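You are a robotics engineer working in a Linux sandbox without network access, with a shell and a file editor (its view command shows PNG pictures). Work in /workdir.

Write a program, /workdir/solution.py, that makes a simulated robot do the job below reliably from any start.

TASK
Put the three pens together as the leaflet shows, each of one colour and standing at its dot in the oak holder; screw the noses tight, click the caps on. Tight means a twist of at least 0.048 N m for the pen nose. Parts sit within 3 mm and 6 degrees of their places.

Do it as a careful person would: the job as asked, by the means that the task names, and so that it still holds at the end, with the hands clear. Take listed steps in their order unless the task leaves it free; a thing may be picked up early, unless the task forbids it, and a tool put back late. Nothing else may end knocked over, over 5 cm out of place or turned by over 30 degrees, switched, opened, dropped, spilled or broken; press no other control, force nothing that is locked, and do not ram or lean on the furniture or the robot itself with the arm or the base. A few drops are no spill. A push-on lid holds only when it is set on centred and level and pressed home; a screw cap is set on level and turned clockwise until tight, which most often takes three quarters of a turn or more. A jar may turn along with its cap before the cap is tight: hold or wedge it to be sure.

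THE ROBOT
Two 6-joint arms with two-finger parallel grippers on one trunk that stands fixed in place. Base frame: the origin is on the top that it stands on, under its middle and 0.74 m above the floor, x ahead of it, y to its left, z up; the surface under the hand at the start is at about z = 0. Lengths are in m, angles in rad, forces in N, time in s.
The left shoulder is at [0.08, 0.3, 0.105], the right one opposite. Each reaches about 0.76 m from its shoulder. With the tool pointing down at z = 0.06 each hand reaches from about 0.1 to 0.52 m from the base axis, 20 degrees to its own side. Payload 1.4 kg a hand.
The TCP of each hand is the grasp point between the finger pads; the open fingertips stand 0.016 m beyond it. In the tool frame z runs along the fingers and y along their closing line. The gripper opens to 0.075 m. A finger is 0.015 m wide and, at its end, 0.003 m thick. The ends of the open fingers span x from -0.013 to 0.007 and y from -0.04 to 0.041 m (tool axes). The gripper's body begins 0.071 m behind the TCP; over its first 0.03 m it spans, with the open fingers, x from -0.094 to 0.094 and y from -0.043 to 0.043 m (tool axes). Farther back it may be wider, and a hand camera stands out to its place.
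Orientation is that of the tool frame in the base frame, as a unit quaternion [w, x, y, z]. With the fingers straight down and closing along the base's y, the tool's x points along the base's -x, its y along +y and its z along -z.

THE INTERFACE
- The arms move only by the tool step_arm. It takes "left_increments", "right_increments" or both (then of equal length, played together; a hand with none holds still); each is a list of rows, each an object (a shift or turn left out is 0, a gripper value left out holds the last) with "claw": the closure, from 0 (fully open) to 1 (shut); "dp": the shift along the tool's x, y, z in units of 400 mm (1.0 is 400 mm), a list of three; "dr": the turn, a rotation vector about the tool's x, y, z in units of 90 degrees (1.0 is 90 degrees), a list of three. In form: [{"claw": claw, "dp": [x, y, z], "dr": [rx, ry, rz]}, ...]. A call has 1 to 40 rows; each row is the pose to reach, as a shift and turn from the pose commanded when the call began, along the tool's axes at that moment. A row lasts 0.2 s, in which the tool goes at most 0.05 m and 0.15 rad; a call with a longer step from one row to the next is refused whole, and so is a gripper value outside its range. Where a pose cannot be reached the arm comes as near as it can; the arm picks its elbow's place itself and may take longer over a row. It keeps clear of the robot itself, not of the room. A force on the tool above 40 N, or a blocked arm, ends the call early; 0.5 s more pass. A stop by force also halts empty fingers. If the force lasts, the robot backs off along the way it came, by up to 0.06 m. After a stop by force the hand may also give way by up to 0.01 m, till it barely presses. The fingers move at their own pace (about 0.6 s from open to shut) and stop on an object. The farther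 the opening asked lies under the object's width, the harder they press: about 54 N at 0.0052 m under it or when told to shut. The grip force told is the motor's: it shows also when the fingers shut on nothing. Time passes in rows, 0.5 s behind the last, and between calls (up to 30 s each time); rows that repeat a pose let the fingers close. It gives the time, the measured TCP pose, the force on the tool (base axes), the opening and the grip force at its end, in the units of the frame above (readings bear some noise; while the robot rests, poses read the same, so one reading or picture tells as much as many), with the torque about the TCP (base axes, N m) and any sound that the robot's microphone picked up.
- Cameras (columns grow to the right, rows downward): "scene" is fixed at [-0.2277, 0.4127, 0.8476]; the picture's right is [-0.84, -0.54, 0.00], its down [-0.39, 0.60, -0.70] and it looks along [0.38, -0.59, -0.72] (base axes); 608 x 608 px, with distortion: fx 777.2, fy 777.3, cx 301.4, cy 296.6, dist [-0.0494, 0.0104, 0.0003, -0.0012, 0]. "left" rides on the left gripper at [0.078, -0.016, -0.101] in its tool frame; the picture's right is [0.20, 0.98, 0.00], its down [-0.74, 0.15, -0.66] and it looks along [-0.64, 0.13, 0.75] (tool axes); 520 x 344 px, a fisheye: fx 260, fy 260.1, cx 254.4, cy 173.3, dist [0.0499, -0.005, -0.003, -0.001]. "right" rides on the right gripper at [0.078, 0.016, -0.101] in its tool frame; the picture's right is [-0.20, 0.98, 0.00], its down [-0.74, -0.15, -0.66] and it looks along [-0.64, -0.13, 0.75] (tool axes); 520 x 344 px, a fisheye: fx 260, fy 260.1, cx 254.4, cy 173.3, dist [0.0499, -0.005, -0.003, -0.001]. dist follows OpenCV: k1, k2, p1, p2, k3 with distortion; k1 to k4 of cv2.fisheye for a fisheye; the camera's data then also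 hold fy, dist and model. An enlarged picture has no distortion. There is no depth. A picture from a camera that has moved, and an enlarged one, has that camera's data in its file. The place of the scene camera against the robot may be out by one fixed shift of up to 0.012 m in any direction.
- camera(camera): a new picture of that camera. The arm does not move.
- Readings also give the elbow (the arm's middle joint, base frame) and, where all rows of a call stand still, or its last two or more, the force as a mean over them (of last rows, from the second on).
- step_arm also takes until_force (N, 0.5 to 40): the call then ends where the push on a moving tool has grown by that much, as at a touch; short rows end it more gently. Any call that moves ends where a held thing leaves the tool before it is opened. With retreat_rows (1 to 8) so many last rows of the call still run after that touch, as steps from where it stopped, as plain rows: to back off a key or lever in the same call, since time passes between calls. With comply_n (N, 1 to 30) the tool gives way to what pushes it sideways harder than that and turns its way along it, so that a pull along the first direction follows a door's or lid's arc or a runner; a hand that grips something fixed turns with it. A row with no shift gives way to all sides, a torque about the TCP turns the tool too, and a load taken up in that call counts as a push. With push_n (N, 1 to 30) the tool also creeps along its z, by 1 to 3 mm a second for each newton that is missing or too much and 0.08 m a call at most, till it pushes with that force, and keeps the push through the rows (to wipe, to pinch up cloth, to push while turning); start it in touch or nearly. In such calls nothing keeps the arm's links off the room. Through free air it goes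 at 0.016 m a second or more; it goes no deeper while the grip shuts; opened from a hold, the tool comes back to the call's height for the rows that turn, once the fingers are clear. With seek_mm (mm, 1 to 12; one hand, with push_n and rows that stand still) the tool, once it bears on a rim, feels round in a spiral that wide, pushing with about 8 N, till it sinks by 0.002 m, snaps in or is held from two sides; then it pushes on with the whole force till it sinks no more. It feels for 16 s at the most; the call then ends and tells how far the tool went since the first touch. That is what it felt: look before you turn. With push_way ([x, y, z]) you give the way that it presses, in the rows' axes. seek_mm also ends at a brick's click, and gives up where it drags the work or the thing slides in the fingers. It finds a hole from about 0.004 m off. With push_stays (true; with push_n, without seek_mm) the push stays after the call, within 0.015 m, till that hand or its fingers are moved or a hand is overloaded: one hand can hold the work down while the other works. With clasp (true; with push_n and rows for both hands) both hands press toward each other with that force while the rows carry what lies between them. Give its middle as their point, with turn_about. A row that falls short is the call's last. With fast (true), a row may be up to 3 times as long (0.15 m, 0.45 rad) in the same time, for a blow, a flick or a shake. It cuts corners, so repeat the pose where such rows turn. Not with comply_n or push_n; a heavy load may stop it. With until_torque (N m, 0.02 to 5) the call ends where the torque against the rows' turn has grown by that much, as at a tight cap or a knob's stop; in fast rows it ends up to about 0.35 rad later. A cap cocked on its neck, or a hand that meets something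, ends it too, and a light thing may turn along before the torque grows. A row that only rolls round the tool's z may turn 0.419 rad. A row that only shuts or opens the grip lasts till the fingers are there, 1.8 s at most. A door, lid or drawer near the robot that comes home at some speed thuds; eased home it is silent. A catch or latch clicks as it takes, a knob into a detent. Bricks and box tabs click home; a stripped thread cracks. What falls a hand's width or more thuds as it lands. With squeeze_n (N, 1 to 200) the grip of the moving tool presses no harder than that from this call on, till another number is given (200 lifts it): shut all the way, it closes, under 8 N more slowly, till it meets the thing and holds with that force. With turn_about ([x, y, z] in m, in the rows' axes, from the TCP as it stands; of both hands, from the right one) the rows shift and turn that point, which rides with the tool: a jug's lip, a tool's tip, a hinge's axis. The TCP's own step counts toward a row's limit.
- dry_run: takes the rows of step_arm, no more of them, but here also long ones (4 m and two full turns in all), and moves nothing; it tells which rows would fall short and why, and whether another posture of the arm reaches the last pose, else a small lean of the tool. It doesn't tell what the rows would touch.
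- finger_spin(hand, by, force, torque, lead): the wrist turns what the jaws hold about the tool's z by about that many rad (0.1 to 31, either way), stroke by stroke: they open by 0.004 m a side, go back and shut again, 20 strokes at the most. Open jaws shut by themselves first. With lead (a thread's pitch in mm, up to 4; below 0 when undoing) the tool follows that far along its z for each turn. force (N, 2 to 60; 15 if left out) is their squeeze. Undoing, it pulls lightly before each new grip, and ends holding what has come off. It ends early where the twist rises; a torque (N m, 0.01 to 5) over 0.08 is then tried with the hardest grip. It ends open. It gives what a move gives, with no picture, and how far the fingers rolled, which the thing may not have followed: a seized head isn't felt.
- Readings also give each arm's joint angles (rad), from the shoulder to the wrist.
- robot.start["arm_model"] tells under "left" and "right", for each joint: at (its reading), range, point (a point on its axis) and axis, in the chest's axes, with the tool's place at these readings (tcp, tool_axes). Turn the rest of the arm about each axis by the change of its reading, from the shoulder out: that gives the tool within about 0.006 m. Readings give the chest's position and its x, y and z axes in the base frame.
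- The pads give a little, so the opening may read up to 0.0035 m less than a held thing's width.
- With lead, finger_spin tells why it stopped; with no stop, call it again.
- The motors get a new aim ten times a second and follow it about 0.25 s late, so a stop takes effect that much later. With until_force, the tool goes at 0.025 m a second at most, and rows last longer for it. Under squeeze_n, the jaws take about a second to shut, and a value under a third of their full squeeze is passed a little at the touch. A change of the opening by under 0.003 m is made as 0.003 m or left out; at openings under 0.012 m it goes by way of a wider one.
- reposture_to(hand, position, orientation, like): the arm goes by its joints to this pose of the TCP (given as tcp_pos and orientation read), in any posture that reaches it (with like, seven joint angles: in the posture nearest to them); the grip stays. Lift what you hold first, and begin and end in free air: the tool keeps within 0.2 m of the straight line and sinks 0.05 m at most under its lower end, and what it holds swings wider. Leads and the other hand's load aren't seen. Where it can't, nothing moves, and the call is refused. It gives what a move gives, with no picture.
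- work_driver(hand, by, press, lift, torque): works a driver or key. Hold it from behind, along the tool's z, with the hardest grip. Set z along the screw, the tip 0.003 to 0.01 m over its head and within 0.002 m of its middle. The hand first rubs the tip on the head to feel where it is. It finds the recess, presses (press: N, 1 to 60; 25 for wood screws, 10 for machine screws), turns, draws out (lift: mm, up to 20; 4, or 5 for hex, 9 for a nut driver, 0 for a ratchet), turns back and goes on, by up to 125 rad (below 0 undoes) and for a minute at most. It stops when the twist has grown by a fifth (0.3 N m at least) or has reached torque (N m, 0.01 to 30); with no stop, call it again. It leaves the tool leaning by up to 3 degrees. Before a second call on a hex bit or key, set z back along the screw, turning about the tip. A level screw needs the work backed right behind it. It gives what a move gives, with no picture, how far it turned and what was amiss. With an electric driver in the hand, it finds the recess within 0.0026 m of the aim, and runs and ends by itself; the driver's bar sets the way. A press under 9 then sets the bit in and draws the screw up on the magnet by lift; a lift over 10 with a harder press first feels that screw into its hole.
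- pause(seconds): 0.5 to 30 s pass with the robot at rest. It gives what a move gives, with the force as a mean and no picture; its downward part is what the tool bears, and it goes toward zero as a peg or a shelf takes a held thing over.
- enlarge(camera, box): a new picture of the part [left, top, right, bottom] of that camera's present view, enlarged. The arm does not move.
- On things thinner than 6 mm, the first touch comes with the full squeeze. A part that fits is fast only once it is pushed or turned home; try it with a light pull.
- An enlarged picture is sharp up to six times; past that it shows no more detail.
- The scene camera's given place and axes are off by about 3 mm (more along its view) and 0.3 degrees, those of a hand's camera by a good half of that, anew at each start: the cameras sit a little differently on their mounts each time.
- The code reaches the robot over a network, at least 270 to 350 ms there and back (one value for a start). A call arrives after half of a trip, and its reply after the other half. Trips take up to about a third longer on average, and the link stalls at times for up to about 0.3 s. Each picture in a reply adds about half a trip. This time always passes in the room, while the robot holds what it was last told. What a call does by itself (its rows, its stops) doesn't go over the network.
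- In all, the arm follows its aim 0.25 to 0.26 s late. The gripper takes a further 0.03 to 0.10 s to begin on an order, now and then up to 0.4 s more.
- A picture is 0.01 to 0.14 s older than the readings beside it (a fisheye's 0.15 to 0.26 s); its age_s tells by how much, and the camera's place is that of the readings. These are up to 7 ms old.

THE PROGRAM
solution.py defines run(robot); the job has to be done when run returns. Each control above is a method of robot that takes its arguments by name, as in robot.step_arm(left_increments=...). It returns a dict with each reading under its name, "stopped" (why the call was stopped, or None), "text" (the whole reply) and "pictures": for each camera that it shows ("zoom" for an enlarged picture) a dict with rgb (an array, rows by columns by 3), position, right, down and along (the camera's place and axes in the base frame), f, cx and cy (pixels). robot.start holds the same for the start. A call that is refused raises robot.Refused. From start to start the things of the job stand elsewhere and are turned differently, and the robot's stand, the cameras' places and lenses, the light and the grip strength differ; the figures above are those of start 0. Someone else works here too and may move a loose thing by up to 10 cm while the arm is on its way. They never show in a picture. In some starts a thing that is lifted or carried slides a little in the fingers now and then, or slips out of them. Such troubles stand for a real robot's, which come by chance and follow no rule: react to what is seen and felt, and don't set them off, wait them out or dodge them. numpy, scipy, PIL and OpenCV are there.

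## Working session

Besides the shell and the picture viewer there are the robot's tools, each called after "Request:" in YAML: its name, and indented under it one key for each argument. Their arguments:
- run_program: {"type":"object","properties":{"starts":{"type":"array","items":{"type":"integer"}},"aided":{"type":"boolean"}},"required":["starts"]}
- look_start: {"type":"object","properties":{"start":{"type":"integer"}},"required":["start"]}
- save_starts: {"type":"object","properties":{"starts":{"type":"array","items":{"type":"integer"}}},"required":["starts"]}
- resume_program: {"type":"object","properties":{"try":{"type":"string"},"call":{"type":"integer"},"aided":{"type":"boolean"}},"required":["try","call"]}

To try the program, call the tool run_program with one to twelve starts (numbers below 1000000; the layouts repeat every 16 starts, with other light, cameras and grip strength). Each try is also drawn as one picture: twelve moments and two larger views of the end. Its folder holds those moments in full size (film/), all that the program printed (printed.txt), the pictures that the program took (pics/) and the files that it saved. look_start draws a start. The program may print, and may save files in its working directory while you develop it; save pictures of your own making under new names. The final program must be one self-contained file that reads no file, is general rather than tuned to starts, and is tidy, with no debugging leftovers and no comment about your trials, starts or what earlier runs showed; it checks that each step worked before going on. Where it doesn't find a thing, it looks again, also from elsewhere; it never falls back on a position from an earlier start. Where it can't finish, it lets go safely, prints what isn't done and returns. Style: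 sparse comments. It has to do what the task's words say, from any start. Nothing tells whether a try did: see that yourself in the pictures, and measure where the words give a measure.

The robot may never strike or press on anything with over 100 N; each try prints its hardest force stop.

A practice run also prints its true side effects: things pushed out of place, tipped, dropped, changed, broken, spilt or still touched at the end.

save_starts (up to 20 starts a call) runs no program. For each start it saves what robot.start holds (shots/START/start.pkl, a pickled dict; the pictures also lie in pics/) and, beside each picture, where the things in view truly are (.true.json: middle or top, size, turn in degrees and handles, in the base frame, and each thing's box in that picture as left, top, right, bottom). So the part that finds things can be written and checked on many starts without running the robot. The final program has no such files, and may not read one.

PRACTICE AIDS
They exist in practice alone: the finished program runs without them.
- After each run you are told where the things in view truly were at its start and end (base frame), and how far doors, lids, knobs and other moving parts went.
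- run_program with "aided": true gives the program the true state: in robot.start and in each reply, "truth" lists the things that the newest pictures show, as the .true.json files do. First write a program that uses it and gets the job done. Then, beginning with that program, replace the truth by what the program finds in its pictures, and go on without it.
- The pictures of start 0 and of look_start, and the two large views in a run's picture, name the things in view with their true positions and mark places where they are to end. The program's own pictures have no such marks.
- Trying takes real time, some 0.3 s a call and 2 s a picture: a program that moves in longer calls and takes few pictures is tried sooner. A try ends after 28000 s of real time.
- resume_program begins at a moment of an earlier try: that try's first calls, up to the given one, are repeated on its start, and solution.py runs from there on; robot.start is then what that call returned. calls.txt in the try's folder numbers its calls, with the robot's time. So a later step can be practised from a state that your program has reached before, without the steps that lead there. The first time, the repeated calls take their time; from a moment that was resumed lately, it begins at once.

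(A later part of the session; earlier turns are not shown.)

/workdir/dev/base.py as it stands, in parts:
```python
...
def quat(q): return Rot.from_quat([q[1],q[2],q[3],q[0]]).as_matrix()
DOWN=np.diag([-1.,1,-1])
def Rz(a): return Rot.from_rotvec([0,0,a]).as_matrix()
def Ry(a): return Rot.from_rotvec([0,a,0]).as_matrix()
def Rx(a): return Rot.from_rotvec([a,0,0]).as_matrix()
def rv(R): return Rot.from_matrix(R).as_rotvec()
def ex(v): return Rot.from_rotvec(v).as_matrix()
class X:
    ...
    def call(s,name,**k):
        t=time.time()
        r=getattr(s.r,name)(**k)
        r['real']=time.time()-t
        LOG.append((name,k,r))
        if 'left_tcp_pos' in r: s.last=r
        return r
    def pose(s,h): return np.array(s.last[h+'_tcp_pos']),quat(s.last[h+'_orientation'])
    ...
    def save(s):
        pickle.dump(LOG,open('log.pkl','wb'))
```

```bash
cd /workdir; cat > dev/mont.py <<'EOF'
import sys
from PIL import Image, ImageDraw
def mont(files,out='pics/m.png',cols=3,w=520):
    ims=[Image.open(f).convert('RGB') if isinstance(f,str) else Image.fromarray(f) for f in files]
    ims=[i.resize((w,int(i.height*w/i.width)),Image.LANCZOS) for i in ims]
    h=max(i.height for i in ims); rows=(len(ims)+cols-1)//cols
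    W=Image.new('RGB',(w*min(cols,len(ims)),h*rows))
    for k,i in enumerate(ims):
        W.paste(i,(w*(k%cols),h*(k//cols)))
        ImageDraw.Draw(W).text((w*(k%cols)+3,h*(k//cols)+3),files[k].split('/')[-1] if isinstance(files[k],str) else str(k),fill=(255,255,0))
    W.save(out)
if __name__=='__main__':
    mont(sys.argv[3:],cols=int(sys.argv[1]),w=int(sys.argv[2]))
EOF
python3 dev/mont.py 3 600 runs/003_start1/pics/0{08_right,09_zoom,10_zoom}.png; cat runs/003_start1/pics/0{08_right,09_zoom,10_zoom}.json
```

```text
{"position": [0.1257, -0.1824, 0.2223], "right": [-0.2903, 0.9569, 0.0027], "down": [0.7171, 0.2157, 0.6628], "along": [0.6337, 0.1943, -0.7488], "f": 260.0, "cx": 254.4, "cy": 173.3, "fy": 260.1, "dist": [0.0499, -0.005, -0.003, -0.001], "model": "fisheye", "age_s": 0.237}{"position": [0.1257, -0.1824, 0.2223], "right": [-0.2904, 0.9569, 0.0027], "down": [0.717, 0.2157, 0.6629], "along": [0.6337, 0.1944, -0.7487], "f": 412.8, "cx": 246.4, "cy": 435.4, "age_s": 0.211}{"position": [0.1257, -0.1823, 0.2223], "right": [-0.2905, 0.9569, 0.0028], "down": [0.7169, 0.2157, 0.663], "along": [0.6338, 0.1945, -0.7486], "f": 811.3, "cx": 257.6, "cy": 464.2, "age_s": 0.208}
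```

View /workdir/pics/m.png

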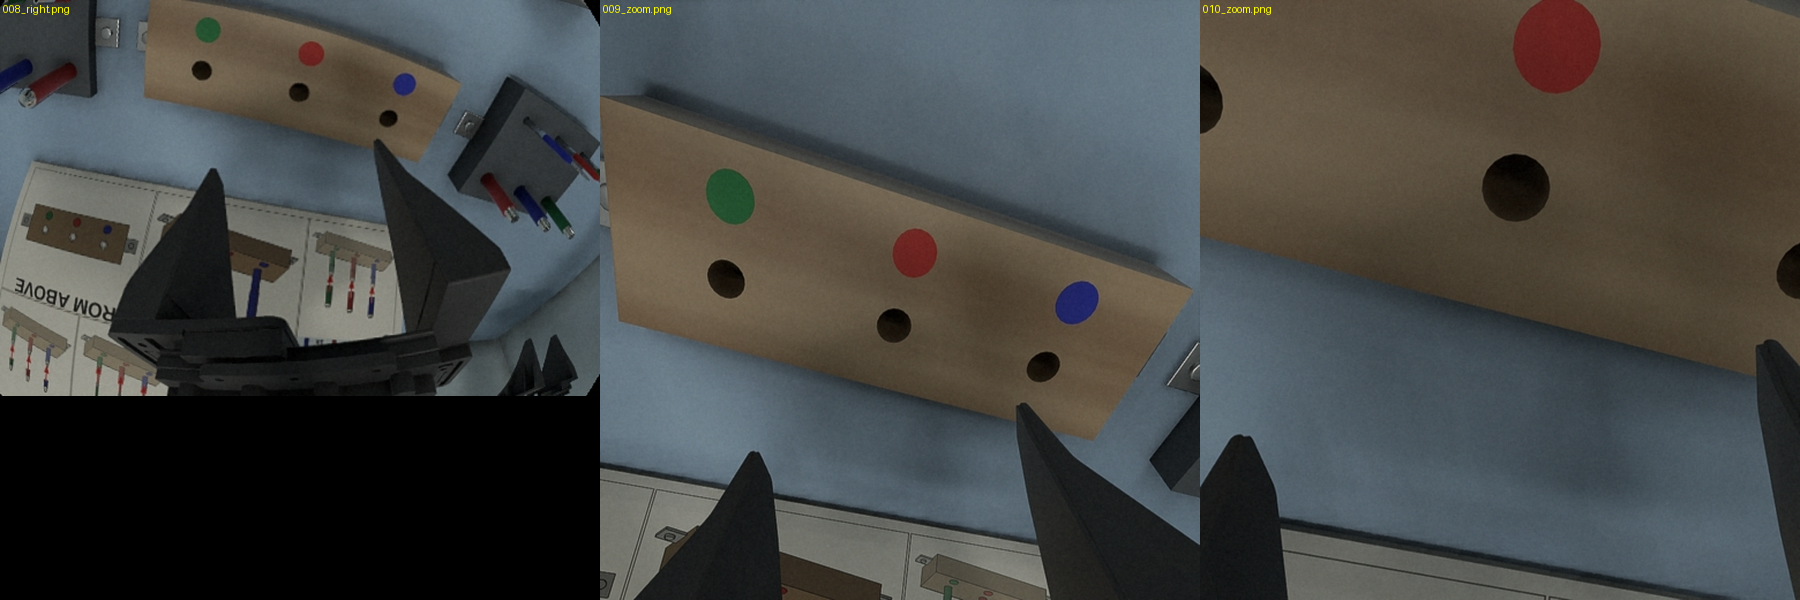

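View /workdir/runs/003_start1/film.png

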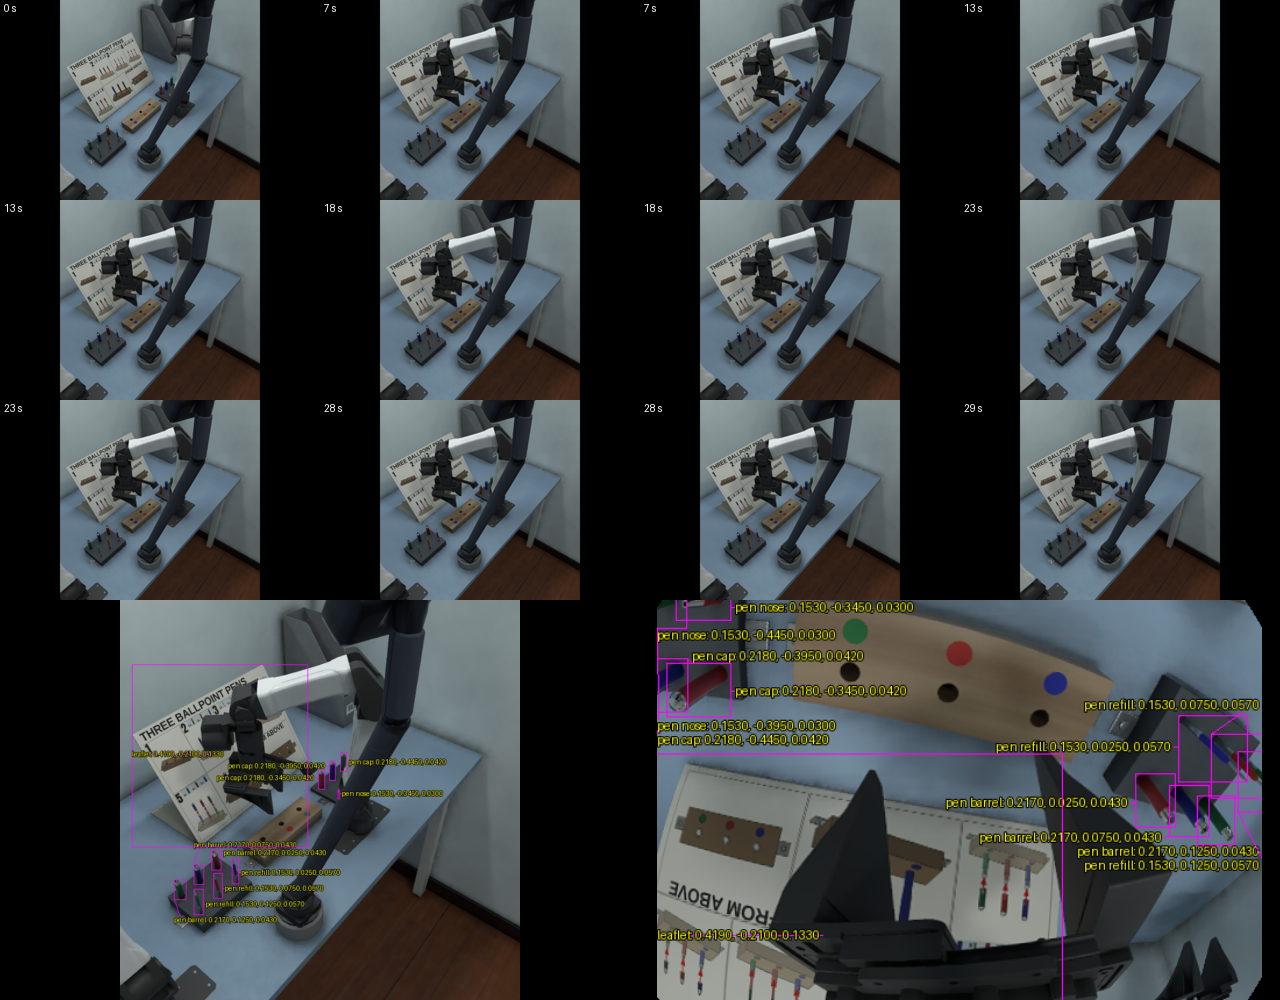

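```bash
cd /workdir; cat > dev/kin.py <<'EOF'
class Kin:
    def __init__(s,start,h):
        m=start['arm_model'][h]
        k=[i for i,a in enumerate(m['axis']) if np.linalg.norm(a)>0.5]
        s.k=k
        A=np.array(start['chest axes']).T; c=np.array(start['chest position'])
        s.at=np.array(m['at'])[k]; s.lim=np.array(m['range'])[k]
        s.pt=np.array(m['point'])[k]@A.T+c
        s.ax=np.array(m['axis'])[k]@A.T; s.ax/=np.linalg.norm(s.ax,axis=1)[:,None]
        s.p0=A@m['tcp']+c
        U,_,V=np.linalg.svd(A@np.array(m['tool_axes']).T); s.R0=U@V
    def fk(s,q,jac=False):
        R=np.eye(3);t=np.zeros(3);ax=[];pt=[]
        for i in range(6):
            ax.append(R@s.ax[i]);pt.append(R@s.pt[i]+t)
            E=ex(s.ax[i]*(q[i]-s.at[i]))
            t=t+R@(s.pt[i]-E@s.pt[i]);R=R@E
        p=R@s.p0+t;R=R@s.R0
        if not jac: return p,R
        ax=np.array(ax)
        return p,R,np.vstack([np.cross(ax,p-np.array(pt)).T,ax.T])
    def ik(s,p,R,q=None):
        if q is None:
            a=np.arctan2(p[1]-s.pt[0][1],p[0]-s.pt[0][0])*np.sign(s.ax[0][2])
            q=np.array([a,0.2,1.7,1.2,1.57,0.])
        q=np.array(q,float)
        for _ in range(60):
            p1,R1,J=s.fk(q,True)
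            e=np.r_[p-p1,rv(R@R1.T)]
            if np.abs(e).max()<1e-7: break
            d=np.linalg.solve(J.T@J+1e-7*np.eye(6),J.T@e)
            q+=d*min(1,0.4/np.abs(d).max())
        m=min((q-s.lim[:,0]).min(),(s.lim[:,1]-q).min()) if np.abs(e).max()<1e-4 else -9
        return q,m
def tool(yaw,pitch=0,roll=0): return Rz(yaw)@Ry(-pitch)@Rx(roll)@DOWN
EOF
cat > dev/t1.py <<'EOF'
exec(open('dev/base.py').read());exec(open('dev/kin.py').read())
L=pickle.load(open('runs/003_start1/log.pkl','rb'))
K=Kin(L[0][2],'right');KL=Kin(L[0][2],'left')
for n,k,r in L[:8]:
    q=np.array(r['right_joint angles'])[K.k]; p,R=K.fk(q)
    print((p-r['right_tcp_pos'])*1000,np.degrees(rv(R@quat(r['right_orientation']).T)))
for name,KK in (('R',K),('L',KL)):
  for P in ([0.217,0.125],[0.217,0.025],[0.153,0.125],[0.153,0.025],[0.2,-0.09],[0.2,-0.23],[0.153,-0.345],[0.218,-0.445]):
    a=np.arctan2(P[1]-KK.pt[0][1],P[0]-KK.pt[0][0]);o=[]
    for pit in (0,10,20,30,45):
        zs=[z for z in np.arange(0.02,0.35,0.01) if KK.ik(np.r_[P,z],tool(a,np.radians(pit)))[1]>0.03]
        o.append((round(float(min(zs)),2),round(float(max(zs)),2)) if zs else None)
    print(name,P,round(np.degrees(a)),o)
EOF
python3 dev/t1.py
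```

```text
[ 0.3027  0.3312 -0.3427] [ 0.0008  0.0863 -0.0681]
[ 0.1762 -0.3139 -0.007 ] [-0.0293 -0.0504 -0.0126]
[ 0.2193 -0.4848 -0.0361] [-0.1083 -0.0417 -0.0681]
[ 0.0911 -0.1451 -0.1928] [-0.0156  0.1275  0.0443]
[-0.0379 -0.2381 -0.3201] [-0.0717  0.1286 -0.0515]
[ 0.1337 -0.2199 -0.2616] [ 0.0503  0.0943 -0.018 ]
[ 0.1024  0.0016 -0.3383] [-0.0515  0.0703 -0.021 ]Traceback (most recent call last):
  File "/workdir/dev/t1.py", line 5, in <module>
    q=np.array(r['right_joint angles'])[K.k]; p,R=K.fk(q)
               ~^^^^^^^^^^^^^^^^^^^^^^
KeyError: 'right_joint angles'
```

```bash
cd /workdir; sed -i 's/L\[:8\]/L[:1]/' dev/t1.py; python3 dev/t1.py
```

```text
[ 0.3027  0.3312 -0.3427] [ 0.0008  0.0863 -0.0681]
R [0.217, 0.125] 70 [(0.02, 0.04), (0.02, 0.12), (0.02, 0.18), (0.02, 0.24), (0.02, 0.32)]
R [0.217, 0.025] 64 [(0.02, 0.13), (0.02, 0.18), (0.02, 0.24), (0.02, 0.29), (0.02, 0.34)]
R [0.153, 0.125] 78 [(0.02, 0.06), (0.02, 0.14), (0.02, 0.2), (0.02, 0.26), (0.02, 0.33)]
R [0.153, 0.025] 74 [(0.02, 0.14), (0.02, 0.19), (0.02, 0.24), (0.02, 0.29), (0.02, 0.34)]
R [0.2, -0.09] 56 [(0.02, 0.17), (0.02, 0.21), (0.02, 0.25), (0.02, 0.29), (0.02, 0.34)]
R [0.2, -0.23] 27 [(0.02, 0.16), (0.02, 0.19), (0.02, 0.22), (0.02, 0.26), (0.02, 0.32)]
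R [0.153, -0.345] -26 [(0.02, 0.14), (0.02, 0.16), (0.02, 0.18), (0.02, 0.21), (0.07, 0.28)]
R [0.218, -0.445] -43 [(0.02, 0.17), (0.02, 0.2), (0.02, 0.24), (0.02, 0.28), (0.02, 0.34)]
L [0.217, 0.125] -48 [(0.02, 0.17), (0.02, 0.21), (0.02, 0.25), (0.02, 0.29), (0.02, 0.34)]
L [0.217, 0.025] -60 [(0.02, 0.15), (0.02, 0.2), (0.02, 0.25), (0.02, 0.3), (0.02, 0.34)]
L [0.153, 0.125] -62 [(0.02, 0.17), (0.02, 0.2), (0.02, 0.24), (0.02, 0.28), (0.02, 0.34)]
L [0.153, 0.025] -71 [(0.02, 0.16), (0.02, 0.2), (0.02, 0.25), (0.02, 0.3), (0.02, 0.34)]
L [0.2, -0.09] -70 [(0.02, 0.09), (0.02, 0.15), (0.02, 0.21), (0.02, 0.27), (0.02, 0.34)]
L [0.2, -0.23] -75 [None, None, (0.02, 0.03), (0.02, 0.13), (0.02, 0.24)]
L [0.153, -0.345] -82 [None, None, None, None, (0.02, 0.05)]
L [0.218, -0.445] -78 [None, None, None, None, None]
```

```bash
cd /workdir; cat > dev/arm0.py <<'EOF'
class Y(X):
    def __init__(s,robot):
        X.__init__(s,robot)
        s.K={h:Kin(robot.start,h) for h in ('left','right')} if 'arm_model' in robot.start else None
        s.cmd={h:s.pose(h) for h in ('left','right')}
    def mk(s,h,way,step=0.03,astep=0.12,hold=2,claw=None):
        p0,R0=s.cmd[h]; a,A=p0,R0; out=[]
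        for b,B in way:
            b=np.array(b,float); w=rv(B@A.T)
            n=int(max(1,np.ceil(np.linalg.norm(b-a)/step),np.ceil(np.linalg.norm(w)/astep)))
            out+=[(a+(b-a)*i/n,ex(w*i/n)@A) for i in range(1,n+1)]
            a,A=b,B
        out+=[out[-1]]*hold
        rows=[{'dp':list(R0.T@(p-p0)/0.4),'dr':list(rv(R0.T@R)/(np.pi/2))} for p,R in out]
        if claw is not None:
            for r in rows:r['claw']=claw
        return rows,out[-1]
    def mv(s,h,*way,step=0.03,hold=2,claw=None,quiet=False,**k):
        rows,end=s.mk(h,way,step=step,hold=hold,claw=claw)
        r=s.call('step_arm',**{h+'_increments':rows},**k)
        s.cmd[h]=end; r['cmd']=end
        p1,R1=s.pose(h)
        extra=[l for l in r['text'].split('\n') if l.split(':')[0] not in s.r.start and 'mean force' not in l]
        if not quiet or extra: print('mv',h,end[0],'err',((p1-end[0])*1000).round(1),'rot',np.degrees(rv(R1@end[1].T)).round(1),r['stopped'],'F',r[h+'_wrist_force'],'gap',r[h+'_finger_gap'],'t',r['clock'],extra)
        return r
    def pic(s,h,box=None):
        r=s.call('camera',camera=h) if box is None else s.call('enlarge',camera=h,box=[int(round(b)) for b in box])
        r['at']=s.last
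        return list(r['pictures'].values())[0]
D=np.radians
EOF
cat > dev/e2.py <<'EOF'
def run(robot):
    x=Y(robot); h='right'
    p,R=x.pose(h)
    x.mv(h,([0.2,-0.52,0.15],tool(D(-30),D(10))))
    x.mv(h,([0.25,-0.42,0.15],tool(D(-20),D(10))))
    # reach tests
    for P in ([0.153,-0.345,0.025],[0.153,-0.395,0.025],[0.153,-0.445,0.025],[0.218,-0.345,0.05]):
        for pit in (0,15):
            o=[]
            for yaw in range(-120,121,20):
                rows,_=x.mk(h,[(np.array([P[0],P[1],0.12]),tool(D(yaw),D(pit))),(P,tool(D(yaw),D(pit)))],step=0.05,hold=0)
                t=x.call('dry_run',right_increments=rows)['text']
                o.append(f"{yaw}:{'ok' if 'short' not in t else ('body' if 'body' in t else 'J' if 'joint' in t else '?')}")
            print(P,pit,' '.join(o))
    print(t)
    def shots():
        x.pic(h); x.pic(h,[110,0,410,260])
    for P,yaw,pit in (([0.22,-0.42,0.13],-30,0),([0.20,-0.39,0.11],-70,0),([0.20,-0.39,0.11],40,0),([0.22,-0.3,0.14],10,10),([0.2,-0.2,0.10],30,0),([0.2,-0.16,0.10],0,0),([0.2,-0.16,0.13],45,25),([0.2,-0.1,0.13],65,25),([0.2,0.0,0.15],65,25),([0.19,0.07,0.15],70,25),([0.2,0.12,0.16],70,25),([0.2,0.07,0.15],30,25),([0.2,-0.05,0.15],60,10)):
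        x.mv(h,(P,tool(D(yaw),D(pit))));shots()
    x.mv(h,([0.22,-0.16,0.10],tool(0)))
    g='left'
    x.mv(g,([0.3,0.25,0.17],tool(D(-40),D(30))),([0.22,0.05,0.19],tool(D(-80),D(50))))
    x.pic(g);x.pic(g,[100,0,420,320])
    x.mv(h,([0.22,-0.16,0.10],tool(0)),claw=1,hold=4)
    x.pic(g,[100,0,420,320]);x.pic(h);x.pic(h,[210,90,310,190])
    x.mv(h,([0.22,-0.16,0.10],tool(D(90))),claw=0.7,hold=4)
    x.pic(g,[100,0,420,320]);x.pic(h);x.pic(h,[210,90,310,190])
    x.save()
EOF
cat dev/base.py dev/kin.py dev/arm0.py dev/e2.py > solution.py
```

```text
(no output)
```

Request:
run_program:
  starts: [15]

```text
start 15: the program ran to its end; ended at 97 s after 157 calls; force stops 0; side effects: none; picture: runs/004_start15/film.png
truly, at the start (base frame, m): pen barrel middle [0.217, 0.075, 0.043], turned -90.0 degrees; pen refill middle [0.153, 0.025, 0.057], turned -90.0 degrees; pen barrel middle [0.217, 0.025, 0.043], turned -90.0 degrees; pen refill middle [0.153, 0.075, 0.057], turned -90.0 degrees; pen barrel middle [0.217, 0.125, 0.043], turned -90.0 degrees; pen refill middle [0.153, 0.125, 0.057], turned -90.0 degrees; pen nose middle [0.153, -0.445, 0.03], turned -90.0 degrees; pen cap middle [0.218, -0.395, 0.042], turned -90.0 degrees; pen nose middle [0.153, -0.345, 0.03], turned -90.0 degrees; pen cap middle [0.218, -0.345, 0.042], turned -90.0 degrees; pen nose middle [0.153, -0.395, 0.03], turned -90.0 degrees; pen cap middle [0.218, -0.445, 0.042], turned -90.0 degrees; magazine file middle [0.475, -0.68, 0.155], turned -92.0 degrees; leaflet middle [0.476, -0.234, 0.133], turned -87.0 degrees
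truly, at the end (base frame, m): pen barrel middle [0.217, 0.075, 0.043], turned -90.0 degrees; pen refill middle [0.153, 0.025, 0.057], turned -90.0 degrees; pen barrel middle [0.217, 0.025, 0.043], turned -90.0 degrees; pen refill middle [0.153, 0.075, 0.057], turned -90.0 degrees; pen barrel middle [0.217, 0.125, 0.043], turned -90.0 degrees; pen refill middle [0.153, 0.125, 0.057], turned -90.0 degrees; pen cap middle [0.218, -0.395, 0.042], turned -90.0 degrees; pen nose middle [0.153, -0.345, 0.03], turned -90.0 degrees; pen cap middle [0.218, -0.345, 0.042], turned -90.0 degrees; pen nose middle [0.153, -0.395, 0.03], turned -90.0 degrees; pen cap middle [0.218, -0.445, 0.042], turned -90.0 degrees; leaflet middle [0.476, -0.234, 0.133], turned -87.0 degrees
ight [ 0.22 -0.3   0.14] err [-3.2 -2.2 -6.6] rot [-0.   1.5  0.6] None F [-1.0, -1.4, -2.9] gap 0.075 t 50.2 ["right joints allow a turn about the tool's z of: [2.443, -2.094]"]
mv right [ 0.2 -0.2  0.1] err [-1.2 -1.4  2.9] rot [0.6 0.1 0.6] None F [0.0, -1.5, 1.3] gap 0.075 t 53.2 ["right joints allow a turn about the tool's z of: [2.094, -2.269]"]
mv right [ 0.2  -0.16  0.1 ] err [-5.2 -5.6 -1.9] rot [-0.3  1.3  0.5] None F [-1.8, -2.5, -3.3] gap 0.075 t 56.5 ["right joints allow a turn about the tool's z of: [1.396, -2.967]"]
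mv right [ 0.2  -0.16  0.13] err [ 1.9 -2.2  2.4] rot [-0.5  0.2 -1.4] None F [1.7, 0.6, 3.5] gap 0.075 t 60.2 ["right joints allow a turn about the tool's z of: [2.269, -2.269]"]
mv right [ 0.2  -0.1   0.13] err [-2.5 -9.2 -5.5] rot [-1.4  0.8 -1.6] None F [-1.2, -3.1, -3.0] gap 0.075 t 63.0 ["right joints allow a turn about the tool's z of: [2.443, -1.92]"]
mv right [0.2  0.   0.15] err [-0.8 -5.8 -2.6] rot [-0.2  0.5  0.7] None F [-1.8, -4.8, -3.8] gap 0.075 t 66.0 ["right joints allow a turn about the tool's z of: [2.094, -2.094]"]
mv right [0.19 0.07 0.15] err [ 0.4 -2.3  0.3] rot [ 0.5 -0.1  0.6] None F [-1.1, -7.1, -4.0] gap 0.075 t 68.7 ["right joints allow a turn about the tool's z of: [2.094, -2.094]"]
mv right [0.2  0.12 0.16] err [ 0.3 -2.7  2. ] rot [ 0.7 -0.2  0.7] None F [-2.7, -8.1, -4.3] gap 0.075 t 71.3 ["right joints allow a turn about the tool's z of: [2.094, -2.094]"]
mv right [0.2  0.07 0.15] err [ 3.7  6.1 -5.6] rot [0.1 0.4 0.7] None F [3.1, 7.4, 2.8] gap 0.075 t 74.6 ["right joints allow a turn about the tool's z of: [1.396, -2.793]"]
mv right [ 0.2  -0.05  0.15] err [ 4.7  6.2 -1.4] rot [ 0.2 -0.8 -0.9] None F [0.8, 6.3, 1.2] gap 0.075 t 77.8 ["right joints allow a turn about the tool's z of: [2.094, -2.094]"]
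mv right [ 0.22 -0.16  0.1 ] err [ 1.1 -1.7  0.2] rot [-1.   0.6  1.3] None F [4.5, 3.7, 1.5] gap 0.075 t 81.7 ["right joints allow a turn about the tool's z of: [1.396, -2.967]"]
mv left [0.22 0.05 0.19] err [3.1 3.9 6.2] rot [ 0.2 -1.1  0.8] None F [1.7, 1.3, 2.4] gap 0.075 t 86.2 ["left joints allow a turn about the tool's z of: [1.745, -2.618]"]
mv right [ 0.22 -0.16  0.1 ] err [ 0.9 -1.7 -0.2] rot [-0.9  0.6  1.1] None F [3.2, 1.7, 1.0] gap 0.0 t 89.3 ["right joints allow a turn about the tool's z of: [1.396, -2.967]"]
mv right [ 0.22 -0.16  0.1 ] err [3.6 0.2 0. ] rot [-0.7  0.1 -1.3] None F [3.7, 1.8, 2.0] gap 0.022 t 95.1 ["right joints allow a turn about the tool's z of: [2.967, -1.396]"]
```

```bash
cd /workdir; d=$(ls -d runs/* | tail -1); ls $d/pics/*.png | tr '\n' ' ' | sed "s#$d/pics/##g"; cat $d/printed.txt
```

```text
000_left.png 000_right.png 000_scene.png 115_right.png 116_zoom.png 119_right.png 120_zoom.png 123_right.png 124_zoom.png 126_right.png 127_zoom.png 130_right.png 131_zoom.png 133_right.png 134_zoom.png 137_right.png 138_zoom.png 140_right.png 141_zoom.png 144_right.png 145_zoom.png 147_right.png 148_zoom.png 151_right.png 152_zoom.png 154_right.png 155_zoom.png 158_right.png 159_zoom.png 163_left.png 164_zoom.png 166_zoom.png 167_right.png 168_zoom.png 171_zoom.png 172_right.png 173_zoom.png mv right [ 0.2  -0.52  0.15] err [-7.1  2.7 -8.7] rot [2.  2.4 0.6] None F [-0.9, -0.6, -1.9] gap 0.075 t 2.1 ["right joints allow a turn about the tool's z of: [2.618, -1.571]"]
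mv right [ 0.25 -0.42  0.15] err [ 1.4  0.  -0.4] rot [0.7 0.4 0.5] None F [2.3, -3.5, 3.0] gap 0.075 t 4.2 ["right joints allow a turn about the tool's z of: [2.443, -1.92]"]
[0.153, -0.345, 0.025] 0 -120:body -100:body -80:body -60:ok -40:body -20:body 0:body 20:body 40:body 60:body 80:body 100:J 120:J
[0.153, -0.345, 0.025] 15 -120:body -100:body -80:body -60:body -40:body -20:body 0:body 20:body 40:body 60:body 80:J 100:J 120:J
[0.153, -0.395, 0.025] 0 -120:body -100:ok -80:ok -60:body -40:body -20:body 0:ok 20:ok 40:ok 60:body 80:body 100:J 120:J
[0.153, -0.395, 0.025] 15 -120:body -100:body -80:body -60:body -40:body -20:body 0:ok 20:body 40:body 60:body 80:J 100:J 120:J
[0.153, -0.445, 0.025] 0 -120:ok -100:ok -80:ok -60:ok -40:ok -20:ok 0:ok 20:ok 40:ok 60:ok 80:J 100:J 120:J
[0.153, -0.445, 0.025] 15 -120:ok -100:ok -80:ok -60:body -40:body -20:ok 0:ok 20:ok 40:ok 60:ok 80:J 100:J 120:J
[0.218, -0.345, 0.05] 0 -120:ok -100:ok -80:ok -60:ok -40:ok -20:ok 0:ok 20:ok 40:ok 60:ok 80:ok 100:ok 120:J
[0.218, -0.345, 0.05] 15 -120:ok -100:ok -80:ok -60:ok -40:ok -20:body 0:body 20:ok 40:ok 60:ok 80:ok 100:ok 120:J
right hand would fall short: row 19, 20, 21, 22, 23 (row 19: joint 4, 6 at its end (1 is at the shoulder); short by 0.003 m and 0.122 rad; no clear posture reaches the last pose from here; it does with the tool turned by [-0.506, 0.122, 0.105] rad about the base axes)
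mv right [ 0.22 -0.42  0.13] err [ 5.8 -2.   4.6] rot [-0.8 -1.9  1.1] None F [0.3, 0.2, 1.9] gap 0.075 t 38.3 ["right joints allow a turn about the tool's z of: [2.269, -2.094]"]
mv right [ 0.2  -0.39  0.11] err [1.6 1.2 2.2] rot [1.1 0.5 1.3] None F [4.5, -1.3, 2.8] gap 0.075 t 41.7 ["right joints allow a turn about the tool's z of: [1.571, -2.793]"]
mv right [ 0.2  -0.39  0.11] err [ 5.7 -1.6  0.6] rot [ 0.2 -0.9 -1.4] None F [3.2, -1.9, 1.6] gap 0.075 t 47.0 ["right joints allow a turn about the tool's z of: [3.491, -0.873]"]
mv right [ 0.22 -0.3   0.14] err [-3.2 -2.2 -6.6] rot [-0.   1.5  0.6] None F [-1.0, -1.4, -2.9] gap 0.075 t 50.2 ["right joints allow a turn about the tool's z of: [2.443, -2.094]"]
mv right [ 0.2 -0.2  0.1] err [-1.2 -1.4  2.9] rot [0.6 0.1 0.6] None F [0.0, -1.5, 1.3] gap 0.075 t 53.2 ["right joints allow a turn about the tool's z of: [2.094, -2.269]"]
mv right [ 0.2  -0.16  0.1 ] err [-5.2 -5.6 -1.9] rot [-0.3  1.3  0.5] None F [-1.8, -2.5, -3.3] gap 0.075 t 56.5 ["right joints allow a turn about the tool's z of: [1.396, -2.967]"]
mv right [ 0.2  -0.16  0.13] err [ 1.9 -2.2  2.4] rot [-0.5  0.2 -1.4] None F [1.7, 0.6, 3.5] gap 0.075 t 60.2 ["right joints allow a turn about the tool's z of: [2.269, -2.269]"]
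mv right [ 0.2  -0.1   0.13] err [-2.5 -9.2 -5.5] rot [-1.4  0.8 -1.6] None F [-1.2, -3.1, -3.0] gap 0.075 t 63.0 ["right joints allow a turn about the tool's z of: [2.443, -1.92]"]
mv right [0.2  0.   0.15] err [-0.8 -5.8 -2.6] rot [-0.2  0.5  0.7] None F [-1.8, -4.8, -3.8] gap 0.075 t 66.0 ["right joints allow a turn about the tool's z of: [2.094, -2.094]"]
mv right [0.19 0.07 0.15] err [ 0.4 -2.3  0.3] rot [ 0.5 -0.1  0.6] None F [-1.1, -7.1, -4.0] gap 0.075 t 68.7 ["right joints allow a turn about the tool's z of: [2.094, -2.094]"]
mv right [0.2  0.12 0.16] err [ 0.3 -2.7  2. ] rot [ 0.7 -0.2  0.7] None F [-2.7, -8.1, -4.3] gap 0.075 t 71.3 ["right joints allow a turn about the tool's z of: [2.094, -2.094]"]
mv right [0.2  0.07 0.15] err [ 3.7  6.1 -5.6] rot [0.1 0.4 0.7] None F [3.1, 7.4, 2.8] gap 0.075 t 74.6 ["right joints allow a turn about the tool's z of: [1.396, -2.793]"]
mv right [ 0.2  -0.05  0.15] err [ 4.7  6.2 -1.4] rot [ 0.2 -0.8 -0.9] None F [0.8, 6.3, 1.2] gap 0.075 t 77.8 ["right joints allow a turn about the tool's z of: [2.094, -2.094]"]
mv right [ 0.22 -0.16  0.1 ] err [ 1.1 -1.7  0.2] rot [-1.   0.6  1.3] None F [4.5, 3.7, 1.5] gap 0.075 t 81.7 ["right joints allow a turn about the tool's z of: [1.396, -2.967]"]
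mv left [0.22 0.05 0.19] err [3.1 3.9 6.2] rot [ 0.2 -1.1  0.8] None F [1.7, 1.3, 2.4] gap 0.075 t 86.2 ["left joints allow a turn about the tool's z of: [1.745, -2.618]"]
mv right [ 0.22 -0.16  0.1 ] err [ 0.9 -1.7 -0.2] rot [-0.9  0.6  1.1] None F [3.2, 1.7, 1.0] gap 0.0 t 89.3 ["right joints allow a turn about the tool's z of: [1.396, -2.967]"]
mv right [ 0.22 -0.16  0.1 ] err [3.6 0.2 0. ] rot [-0.7  0.1 -1.3] None F [3.7, 1.8, 2.0] gap 0.022 t 95.1 ["right joints allow a turn about the tool's z of: [2.967, -1.396]"]
```

```bash
cd /workdir; d=runs/004_start15/pics; python3 dev/mont.py 4 450 $d/{115,119,123,126,130,133,137,140,144,147,151,154}_right.png; cp pics/m.png pics/a.png; python3 dev/mont.py 3 520 $d/{163_left,164_zoom,166_zoom,171_zoom,168_zoom,173_zoom}.png
```

```text
(no output)
```

View /workdir/pics/a.png

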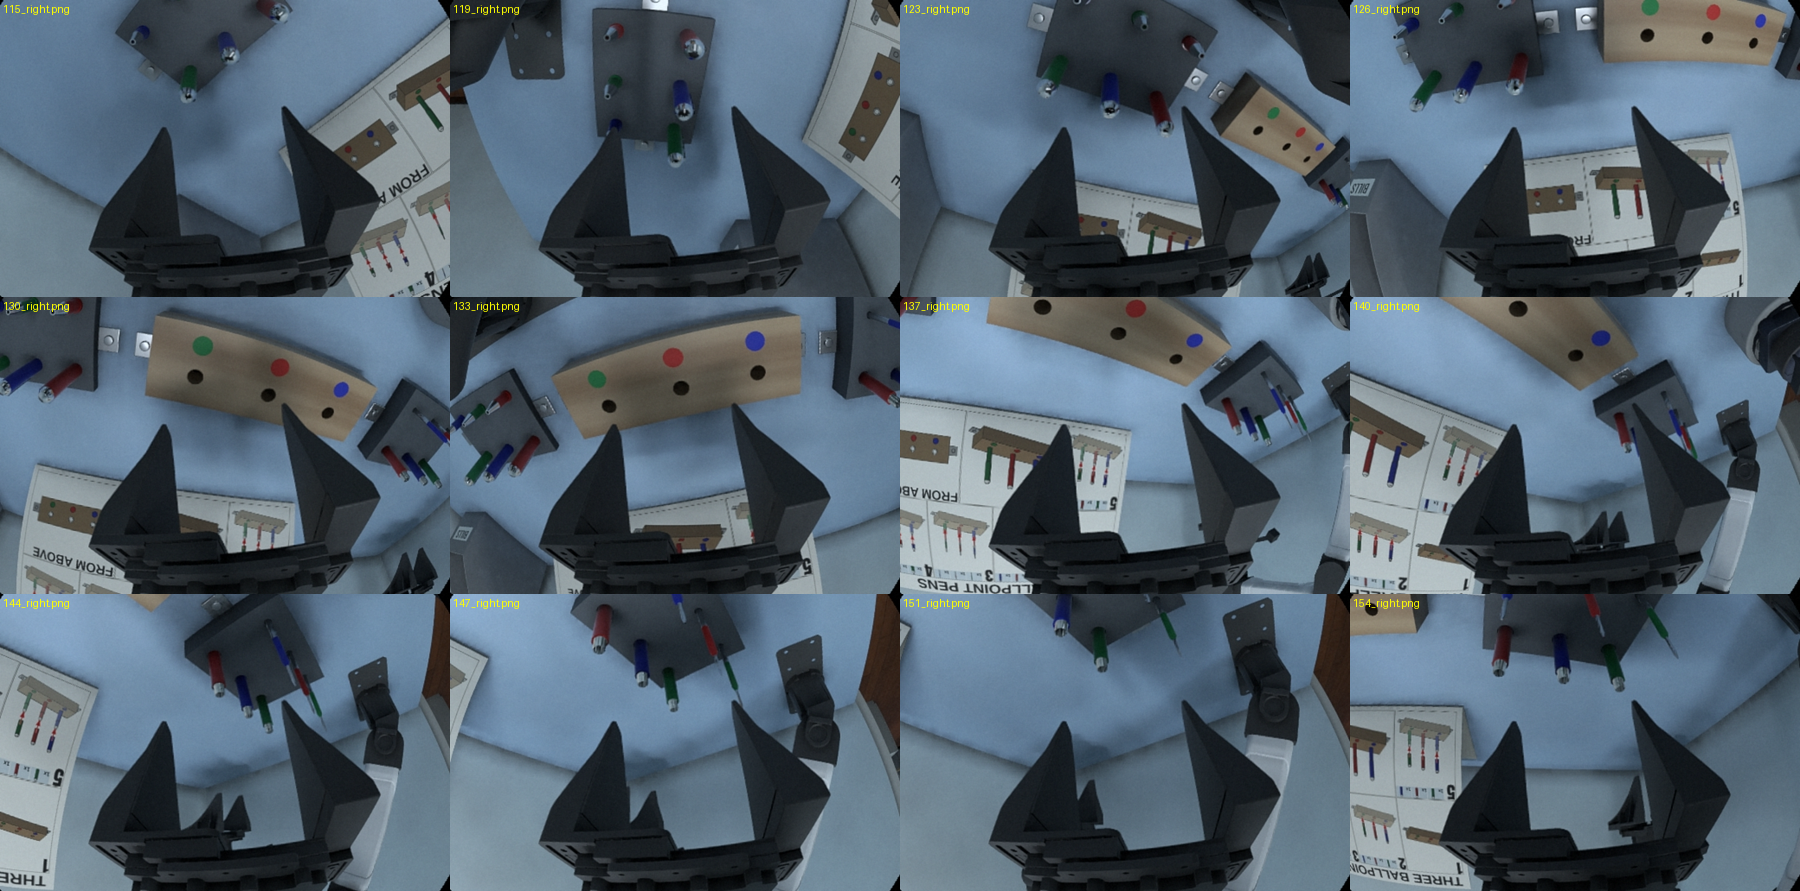

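View /workdir/pics/m.png

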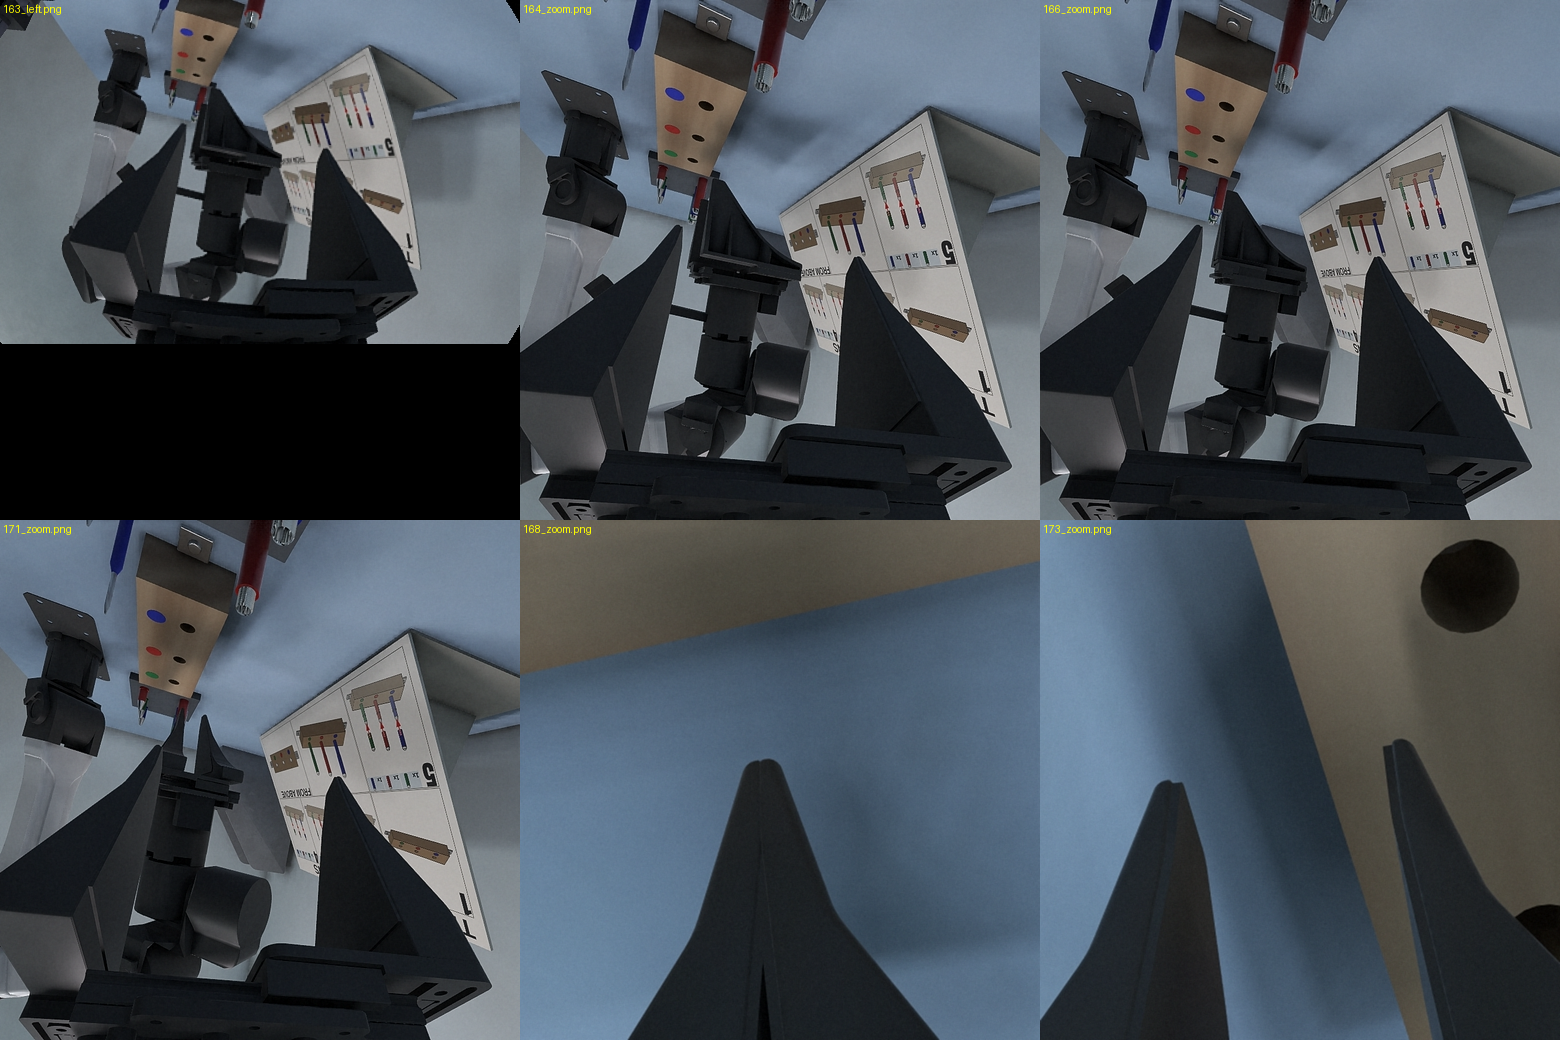

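```bash
cd /workdir; cat > dev/t2.py <<'EOF'
import json,numpy as np
np.set_printoptions(precision=4,suppress=True)
def cam(i):
    j=json.load(open(f'runs/002_start0/pics/00{i}_zoom.json'));return j
def ray(j,u,v):
    d=np.array(j['right'])*(u-j['cx'])/j['f']+np.array(j['down'])*(v-j['cy'])/j['f']+j['along'];return np.array(j['position']),d
def at(j,u,v,z):
    o,d=ray(j,u,v);return o+d*(z-o[2])/d[2]
def hz(j,P,u,v):
    o,d=ray(j,u,v);t=(P[:2]-o[:2])@d[:2]/(d[:2]@d[:2]);return (o+t*d)[2]
j=cam(4)
b=at(j,817-608,558,0);h=hz(j,b,813-608,499);print('holder h',h)
for n,(u,v) in zip('c c c c h h h d d d'.split(),[(976,58),(1129,128),(813,499),(648,414),(977,147),(881,254),(777,370),(1038,175),(942,285),(840,402)]):print(n,at(j,u-608,v,h))
j=cam(3)
b=at(j,305,580,0);h=hz(j,b,297,542);print('rack h',h)
for n,(u,v) in zip('c c c b b b r r r'.split(),[(58,388),(297,542),(537,251),(141,378),(233,276),(320,183),(280,465),(370,360),(455,260)]):print(n,at(j,u,v,h))
P=at(j,370,360,h);print([hz(j,P,*p) for p in ((363,322),(353,265),(347,230))])
P=at(j,233,276,h);print([hz(j,P,*p) for p in ((219,208),(216,192))])
j=cam(5)
b=at(j,1305-1216,470,0);h=hz(j,b,1305-1216,445);print('rack2 h',h)
for n,(u,v) in zip('c c c'.split(),[(1305,445),(1533,203),(1614,580)]):print(n,at(j,u-1216,v,0.012))
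P=at(j,1400-1216,434,.012);print(P,[hz(j,P,u-1216,v) for u,v in ((1403,310),(1403,290))])
P=at(j,1580-1216,513,.012);print(P,[hz(j,P,u-1216,v) for u,v in ((1583,465),(1586,427))])
EOF
python3 dev/t2.py
cat > dev/e3.py <<'EOF'
def run(robot):
    x=Y(robot); h='right'
    x.mv(h,([0.2,-0.52,0.15],tool(D(-30),D(10))),quiet=True)
    x.mv(h,([0.23,-0.40,0.13],tool(D(-20),D(0))),quiet=True)
    for P in ([0.153,-0.345,0.028],[0.153,-0.395,0.028]):
        for pit in (-30,-20,-10,-5,0,5):
            o=[]
            for yaw in range(-110,71,10):
                T=tool(D(yaw),D(pit))
                rows,_=x.mk(h,[(np.array([0.23,-0.40,0.07]),T),(np.array([P[0],P[1],0.06]),T),(P,T)],step=0.5,astep=1,hold=0)
                t=x.call('dry_run',right_increments=rows)['text']
                o.append(f"{yaw}:{'ok' if 'short' not in t else ('b' if 'body' in t else 'J' if 'joint' in t else '?')}")
            print(P,pit,' '.join(o))
    def shots():
        x.pic(h); x.pic(h,[170,0,350,180])
    for way in ([([0.25,-0.36,0.11],tool(D(-20),D(0))),([0.23,-0.36,0.10],tool(D(-60),D(0)))],[([0.19,-0.41,0.09],tool(D(-95),D(10)))],[([0.23,-0.41,0.10],tool(D(-90),D(35)))],[([0.25,-0.3,0.14],tool(D(10),D(10))),([0.2,-0.16,0.14],tool(D(50),D(25))),([0.2,0.0,0.11],tool(D(65),D(40)))],[([0.2,-0.02,0.14],tool(D(65),D(40))),([0.15,0.0,0.14],tool(D(70),D(40)))]):
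        x.mv(h,*way,quiet=True);shots()
    x.save()
EOF
sed -i 's/and .mean force. not in l\]/and "mean force" not in l and "allow a turn" not in l]/' dev/arm0.py
cat dev/base.py dev/kin.py dev/arm0.py dev/e3.py > solution.py
```

```text
holder h 0.03419631164642767
c [ 0.2223 -0.2706  0.0342]
c [ 0.1524 -0.2706  0.0342]
c [ 0.1524 -0.0619  0.0342]
c [ 0.2221 -0.0605  0.0342]
h [ 0.1958 -0.2306  0.0342]
h [ 0.1958 -0.1661  0.0342]
h [ 0.1958 -0.101   0.0342]
d [ 0.1685 -0.2309  0.0342]
d [ 0.1687 -0.1658  0.0342]
d [ 0.1688 -0.1013  0.0342]
rack h 0.027079853584074165
c [0.2421 0.1382 0.0271]
c [0.1323 0.1377 0.0271]
c [ 0.1326 -0.0012  0.0271]
b [0.22   0.1191 0.0271]
b [0.2204 0.0686 0.0271]
b [0.2199 0.019  0.0271]
r [0.156  0.1186 0.0271]
r [0.1558 0.0688 0.0271]
r [0.1559 0.0185 0.0271]
[np.float64(0.052221102213650394), np.float64(0.08810562250390153), np.float64(0.10914568943408731)]
[np.float64(0.0702884682333288), np.float64(0.08001078875342738)]
rack2 h 0.010719742221579343
c [ 0.2418 -0.3307  0.012 ]
c [ 0.241  -0.4688  0.012 ]
c [ 0.1329 -0.3315  0.012 ]
[ 0.2197 -0.3508  0.012 ] [np.float64(0.0631631675765334), np.float64(0.07112272186264701)]
[ 0.1556 -0.3508  0.012 ] [np.float64(0.03214826047232178), np.float64(0.04777570374590612)]
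```

Request:
run_program:
  starts: [15]

```text
start 15: the program ran to its end; ended at 97 s after 245 calls; force stops 0; side effects: none; picture: runs/005_start15/film.png
truly, at the start (base frame, m): pen barrel middle [0.217, 0.075, 0.043], turned -90.0 degrees; pen refill middle [0.153, 0.025, 0.057], turned -90.0 degrees; pen barrel middle [0.217, 0.025, 0.043], turned -90.0 degrees; pen refill middle [0.153, 0.075, 0.057], turned -90.0 degrees; pen barrel middle [0.217, 0.125, 0.043], turned -90.0 degrees; pen refill middle [0.153, 0.125, 0.057], turned -90.0 degrees; pen nose middle [0.153, -0.445, 0.03], turned -90.0 degrees; pen cap middle [0.218, -0.395, 0.042], turned -90.0 degrees; pen nose middle [0.153, -0.345, 0.03], turned -90.0 degrees; pen cap middle [0.218, -0.345, 0.042], turned -90.0 degrees; pen nose middle [0.153, -0.395, 0.03], turned -90.0 degrees; pen cap middle [0.218, -0.445, 0.042], turned -90.0 degrees; magazine file middle [0.475, -0.68, 0.155], turned -92.0 degrees; leaflet middle [0.476, -0.234, 0.133], turned -87.0 degrees
truly, at the end (base frame, m): pen barrel middle [0.217, 0.075, 0.043], turned -90.0 degrees; pen refill middle [0.153, 0.025, 0.057], turned -90.0 degrees; pen barrel middle [0.217, 0.025, 0.043], turned -90.0 degrees; pen refill middle [0.153, 0.075, 0.057], turned -90.0 degrees; pen barrel middle [0.217, 0.125, 0.043], turned -90.0 degrees; pen refill middle [0.153, 0.125, 0.057], turned -90.0 degrees; pen cap middle [0.218, -0.395, 0.042], turned -90.0 degrees; pen nose middle [0.153, -0.345, 0.03], turned -90.0 degrees; pen cap middle [0.218, -0.345, 0.042], turned -90.0 degrees; pen cap middle [0.218, -0.445, 0.042], turned -90.0 degrees; leaflet middle [0.476, -0.234, 0.133], turned -87.0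 degrees
[0.153, -0.345, 0.028] -30 -110:b -100:b -90:b -80:ok -70:ok -60:ok -50:ok -40:ok -30:ok -20:ok -10:b 0:b 10:b 20:b 30:b 40:ok 50:b 60:b 70:b
[0.153, -0.345, 0.028] -20 -110:b -100:b -90:b -80:ok -70:ok -60:ok -50:ok -40:ok -30:b -20:b -10:b 0:b 10:b 20:b 30:b 40:b 50:b 60:b 70:b
[0.153, -0.345, 0.028] -10 -110:b -100:b -90:b -80:ok -70:ok -60:ok -50:ok -40:b -30:b -20:b -10:b 0:b 10:b 20:b 30:b 40:b 50:b 60:b 70:b
[0.153, -0.345, 0.028] -5 -110:b -100:b -90:b -80:b -70:ok -60:ok -50:ok -40:b -30:b -20:b -10:b 0:b 10:b 20:b 30:b 40:b 50:b 60:b 70:b
[0.153, -0.345, 0.028] 0 -110:b -100:b -90:b -80:b -70:ok -60:ok -50:ok -40:b -30:b -20:b -10:b 0:b 10:b 20:b 30:b 40:b 50:b 60:b 70:b
[0.153, -0.345, 0.028] 5 -110:b -100:b -90:b -80:b -70:b -60:ok -50:b -40:b -30:b -20:b -10:b 0:b 10:b 20:b 30:b 40:b 50:b 60:b 70:b
[0.153, -0.395, 0.028] -30 -110:ok -100:ok -90:ok -80:ok -70:ok -60:ok -50:ok -40:ok -30:ok -20:ok -10:ok 0:ok 10:ok 20:ok 30:ok 40:ok 50:ok 60:ok 70:b
[0.153, -0.395, 0.028] -20 -110:ok -100:ok -90:ok -80:ok -70:ok -60:ok -50:ok -40:ok -30:ok -20:ok -10:ok 0:ok 10:ok 20:ok 30:ok 40:ok 50:ok 60:b 70:b
[0.153, -0.395, 0.028] -10 -110:ok -100:ok -90:ok -80:ok -70:ok -60:ok -50:b -40:b -30:b -20:b -10:b 0:ok 10:ok 20:ok 30:ok 40:ok 50:ok 60:b 70:b
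[0.153, -0.395, 0.028] -5 -110:ok -100:ok -90:ok -80:ok -70:ok -60:ok -50:b -40:b -30:b -20:b -10:b 0:ok 10:ok 20:ok 30:ok 40:ok 50:ok 60:b 70:b
[0.153, -0.395, 0.028] 0 -110:ok -100:ok -90:ok -80:ok -70:ok -60:ok -50:b -40:b -30:b -20:b -10:b 0:ok 10:ok 20:ok 30:ok 40:ok 50:ok 60:b 70:b
[0.153, -0.395, 0.028] 5 -110:ok -100:ok -90:ok -80:ok -70:ok -60:b -50:b -40:b -30:b -20:b -10:b 0:ok 10:ok 20:ok 30:ok 40:ok 50:b 60:b 70:b
```

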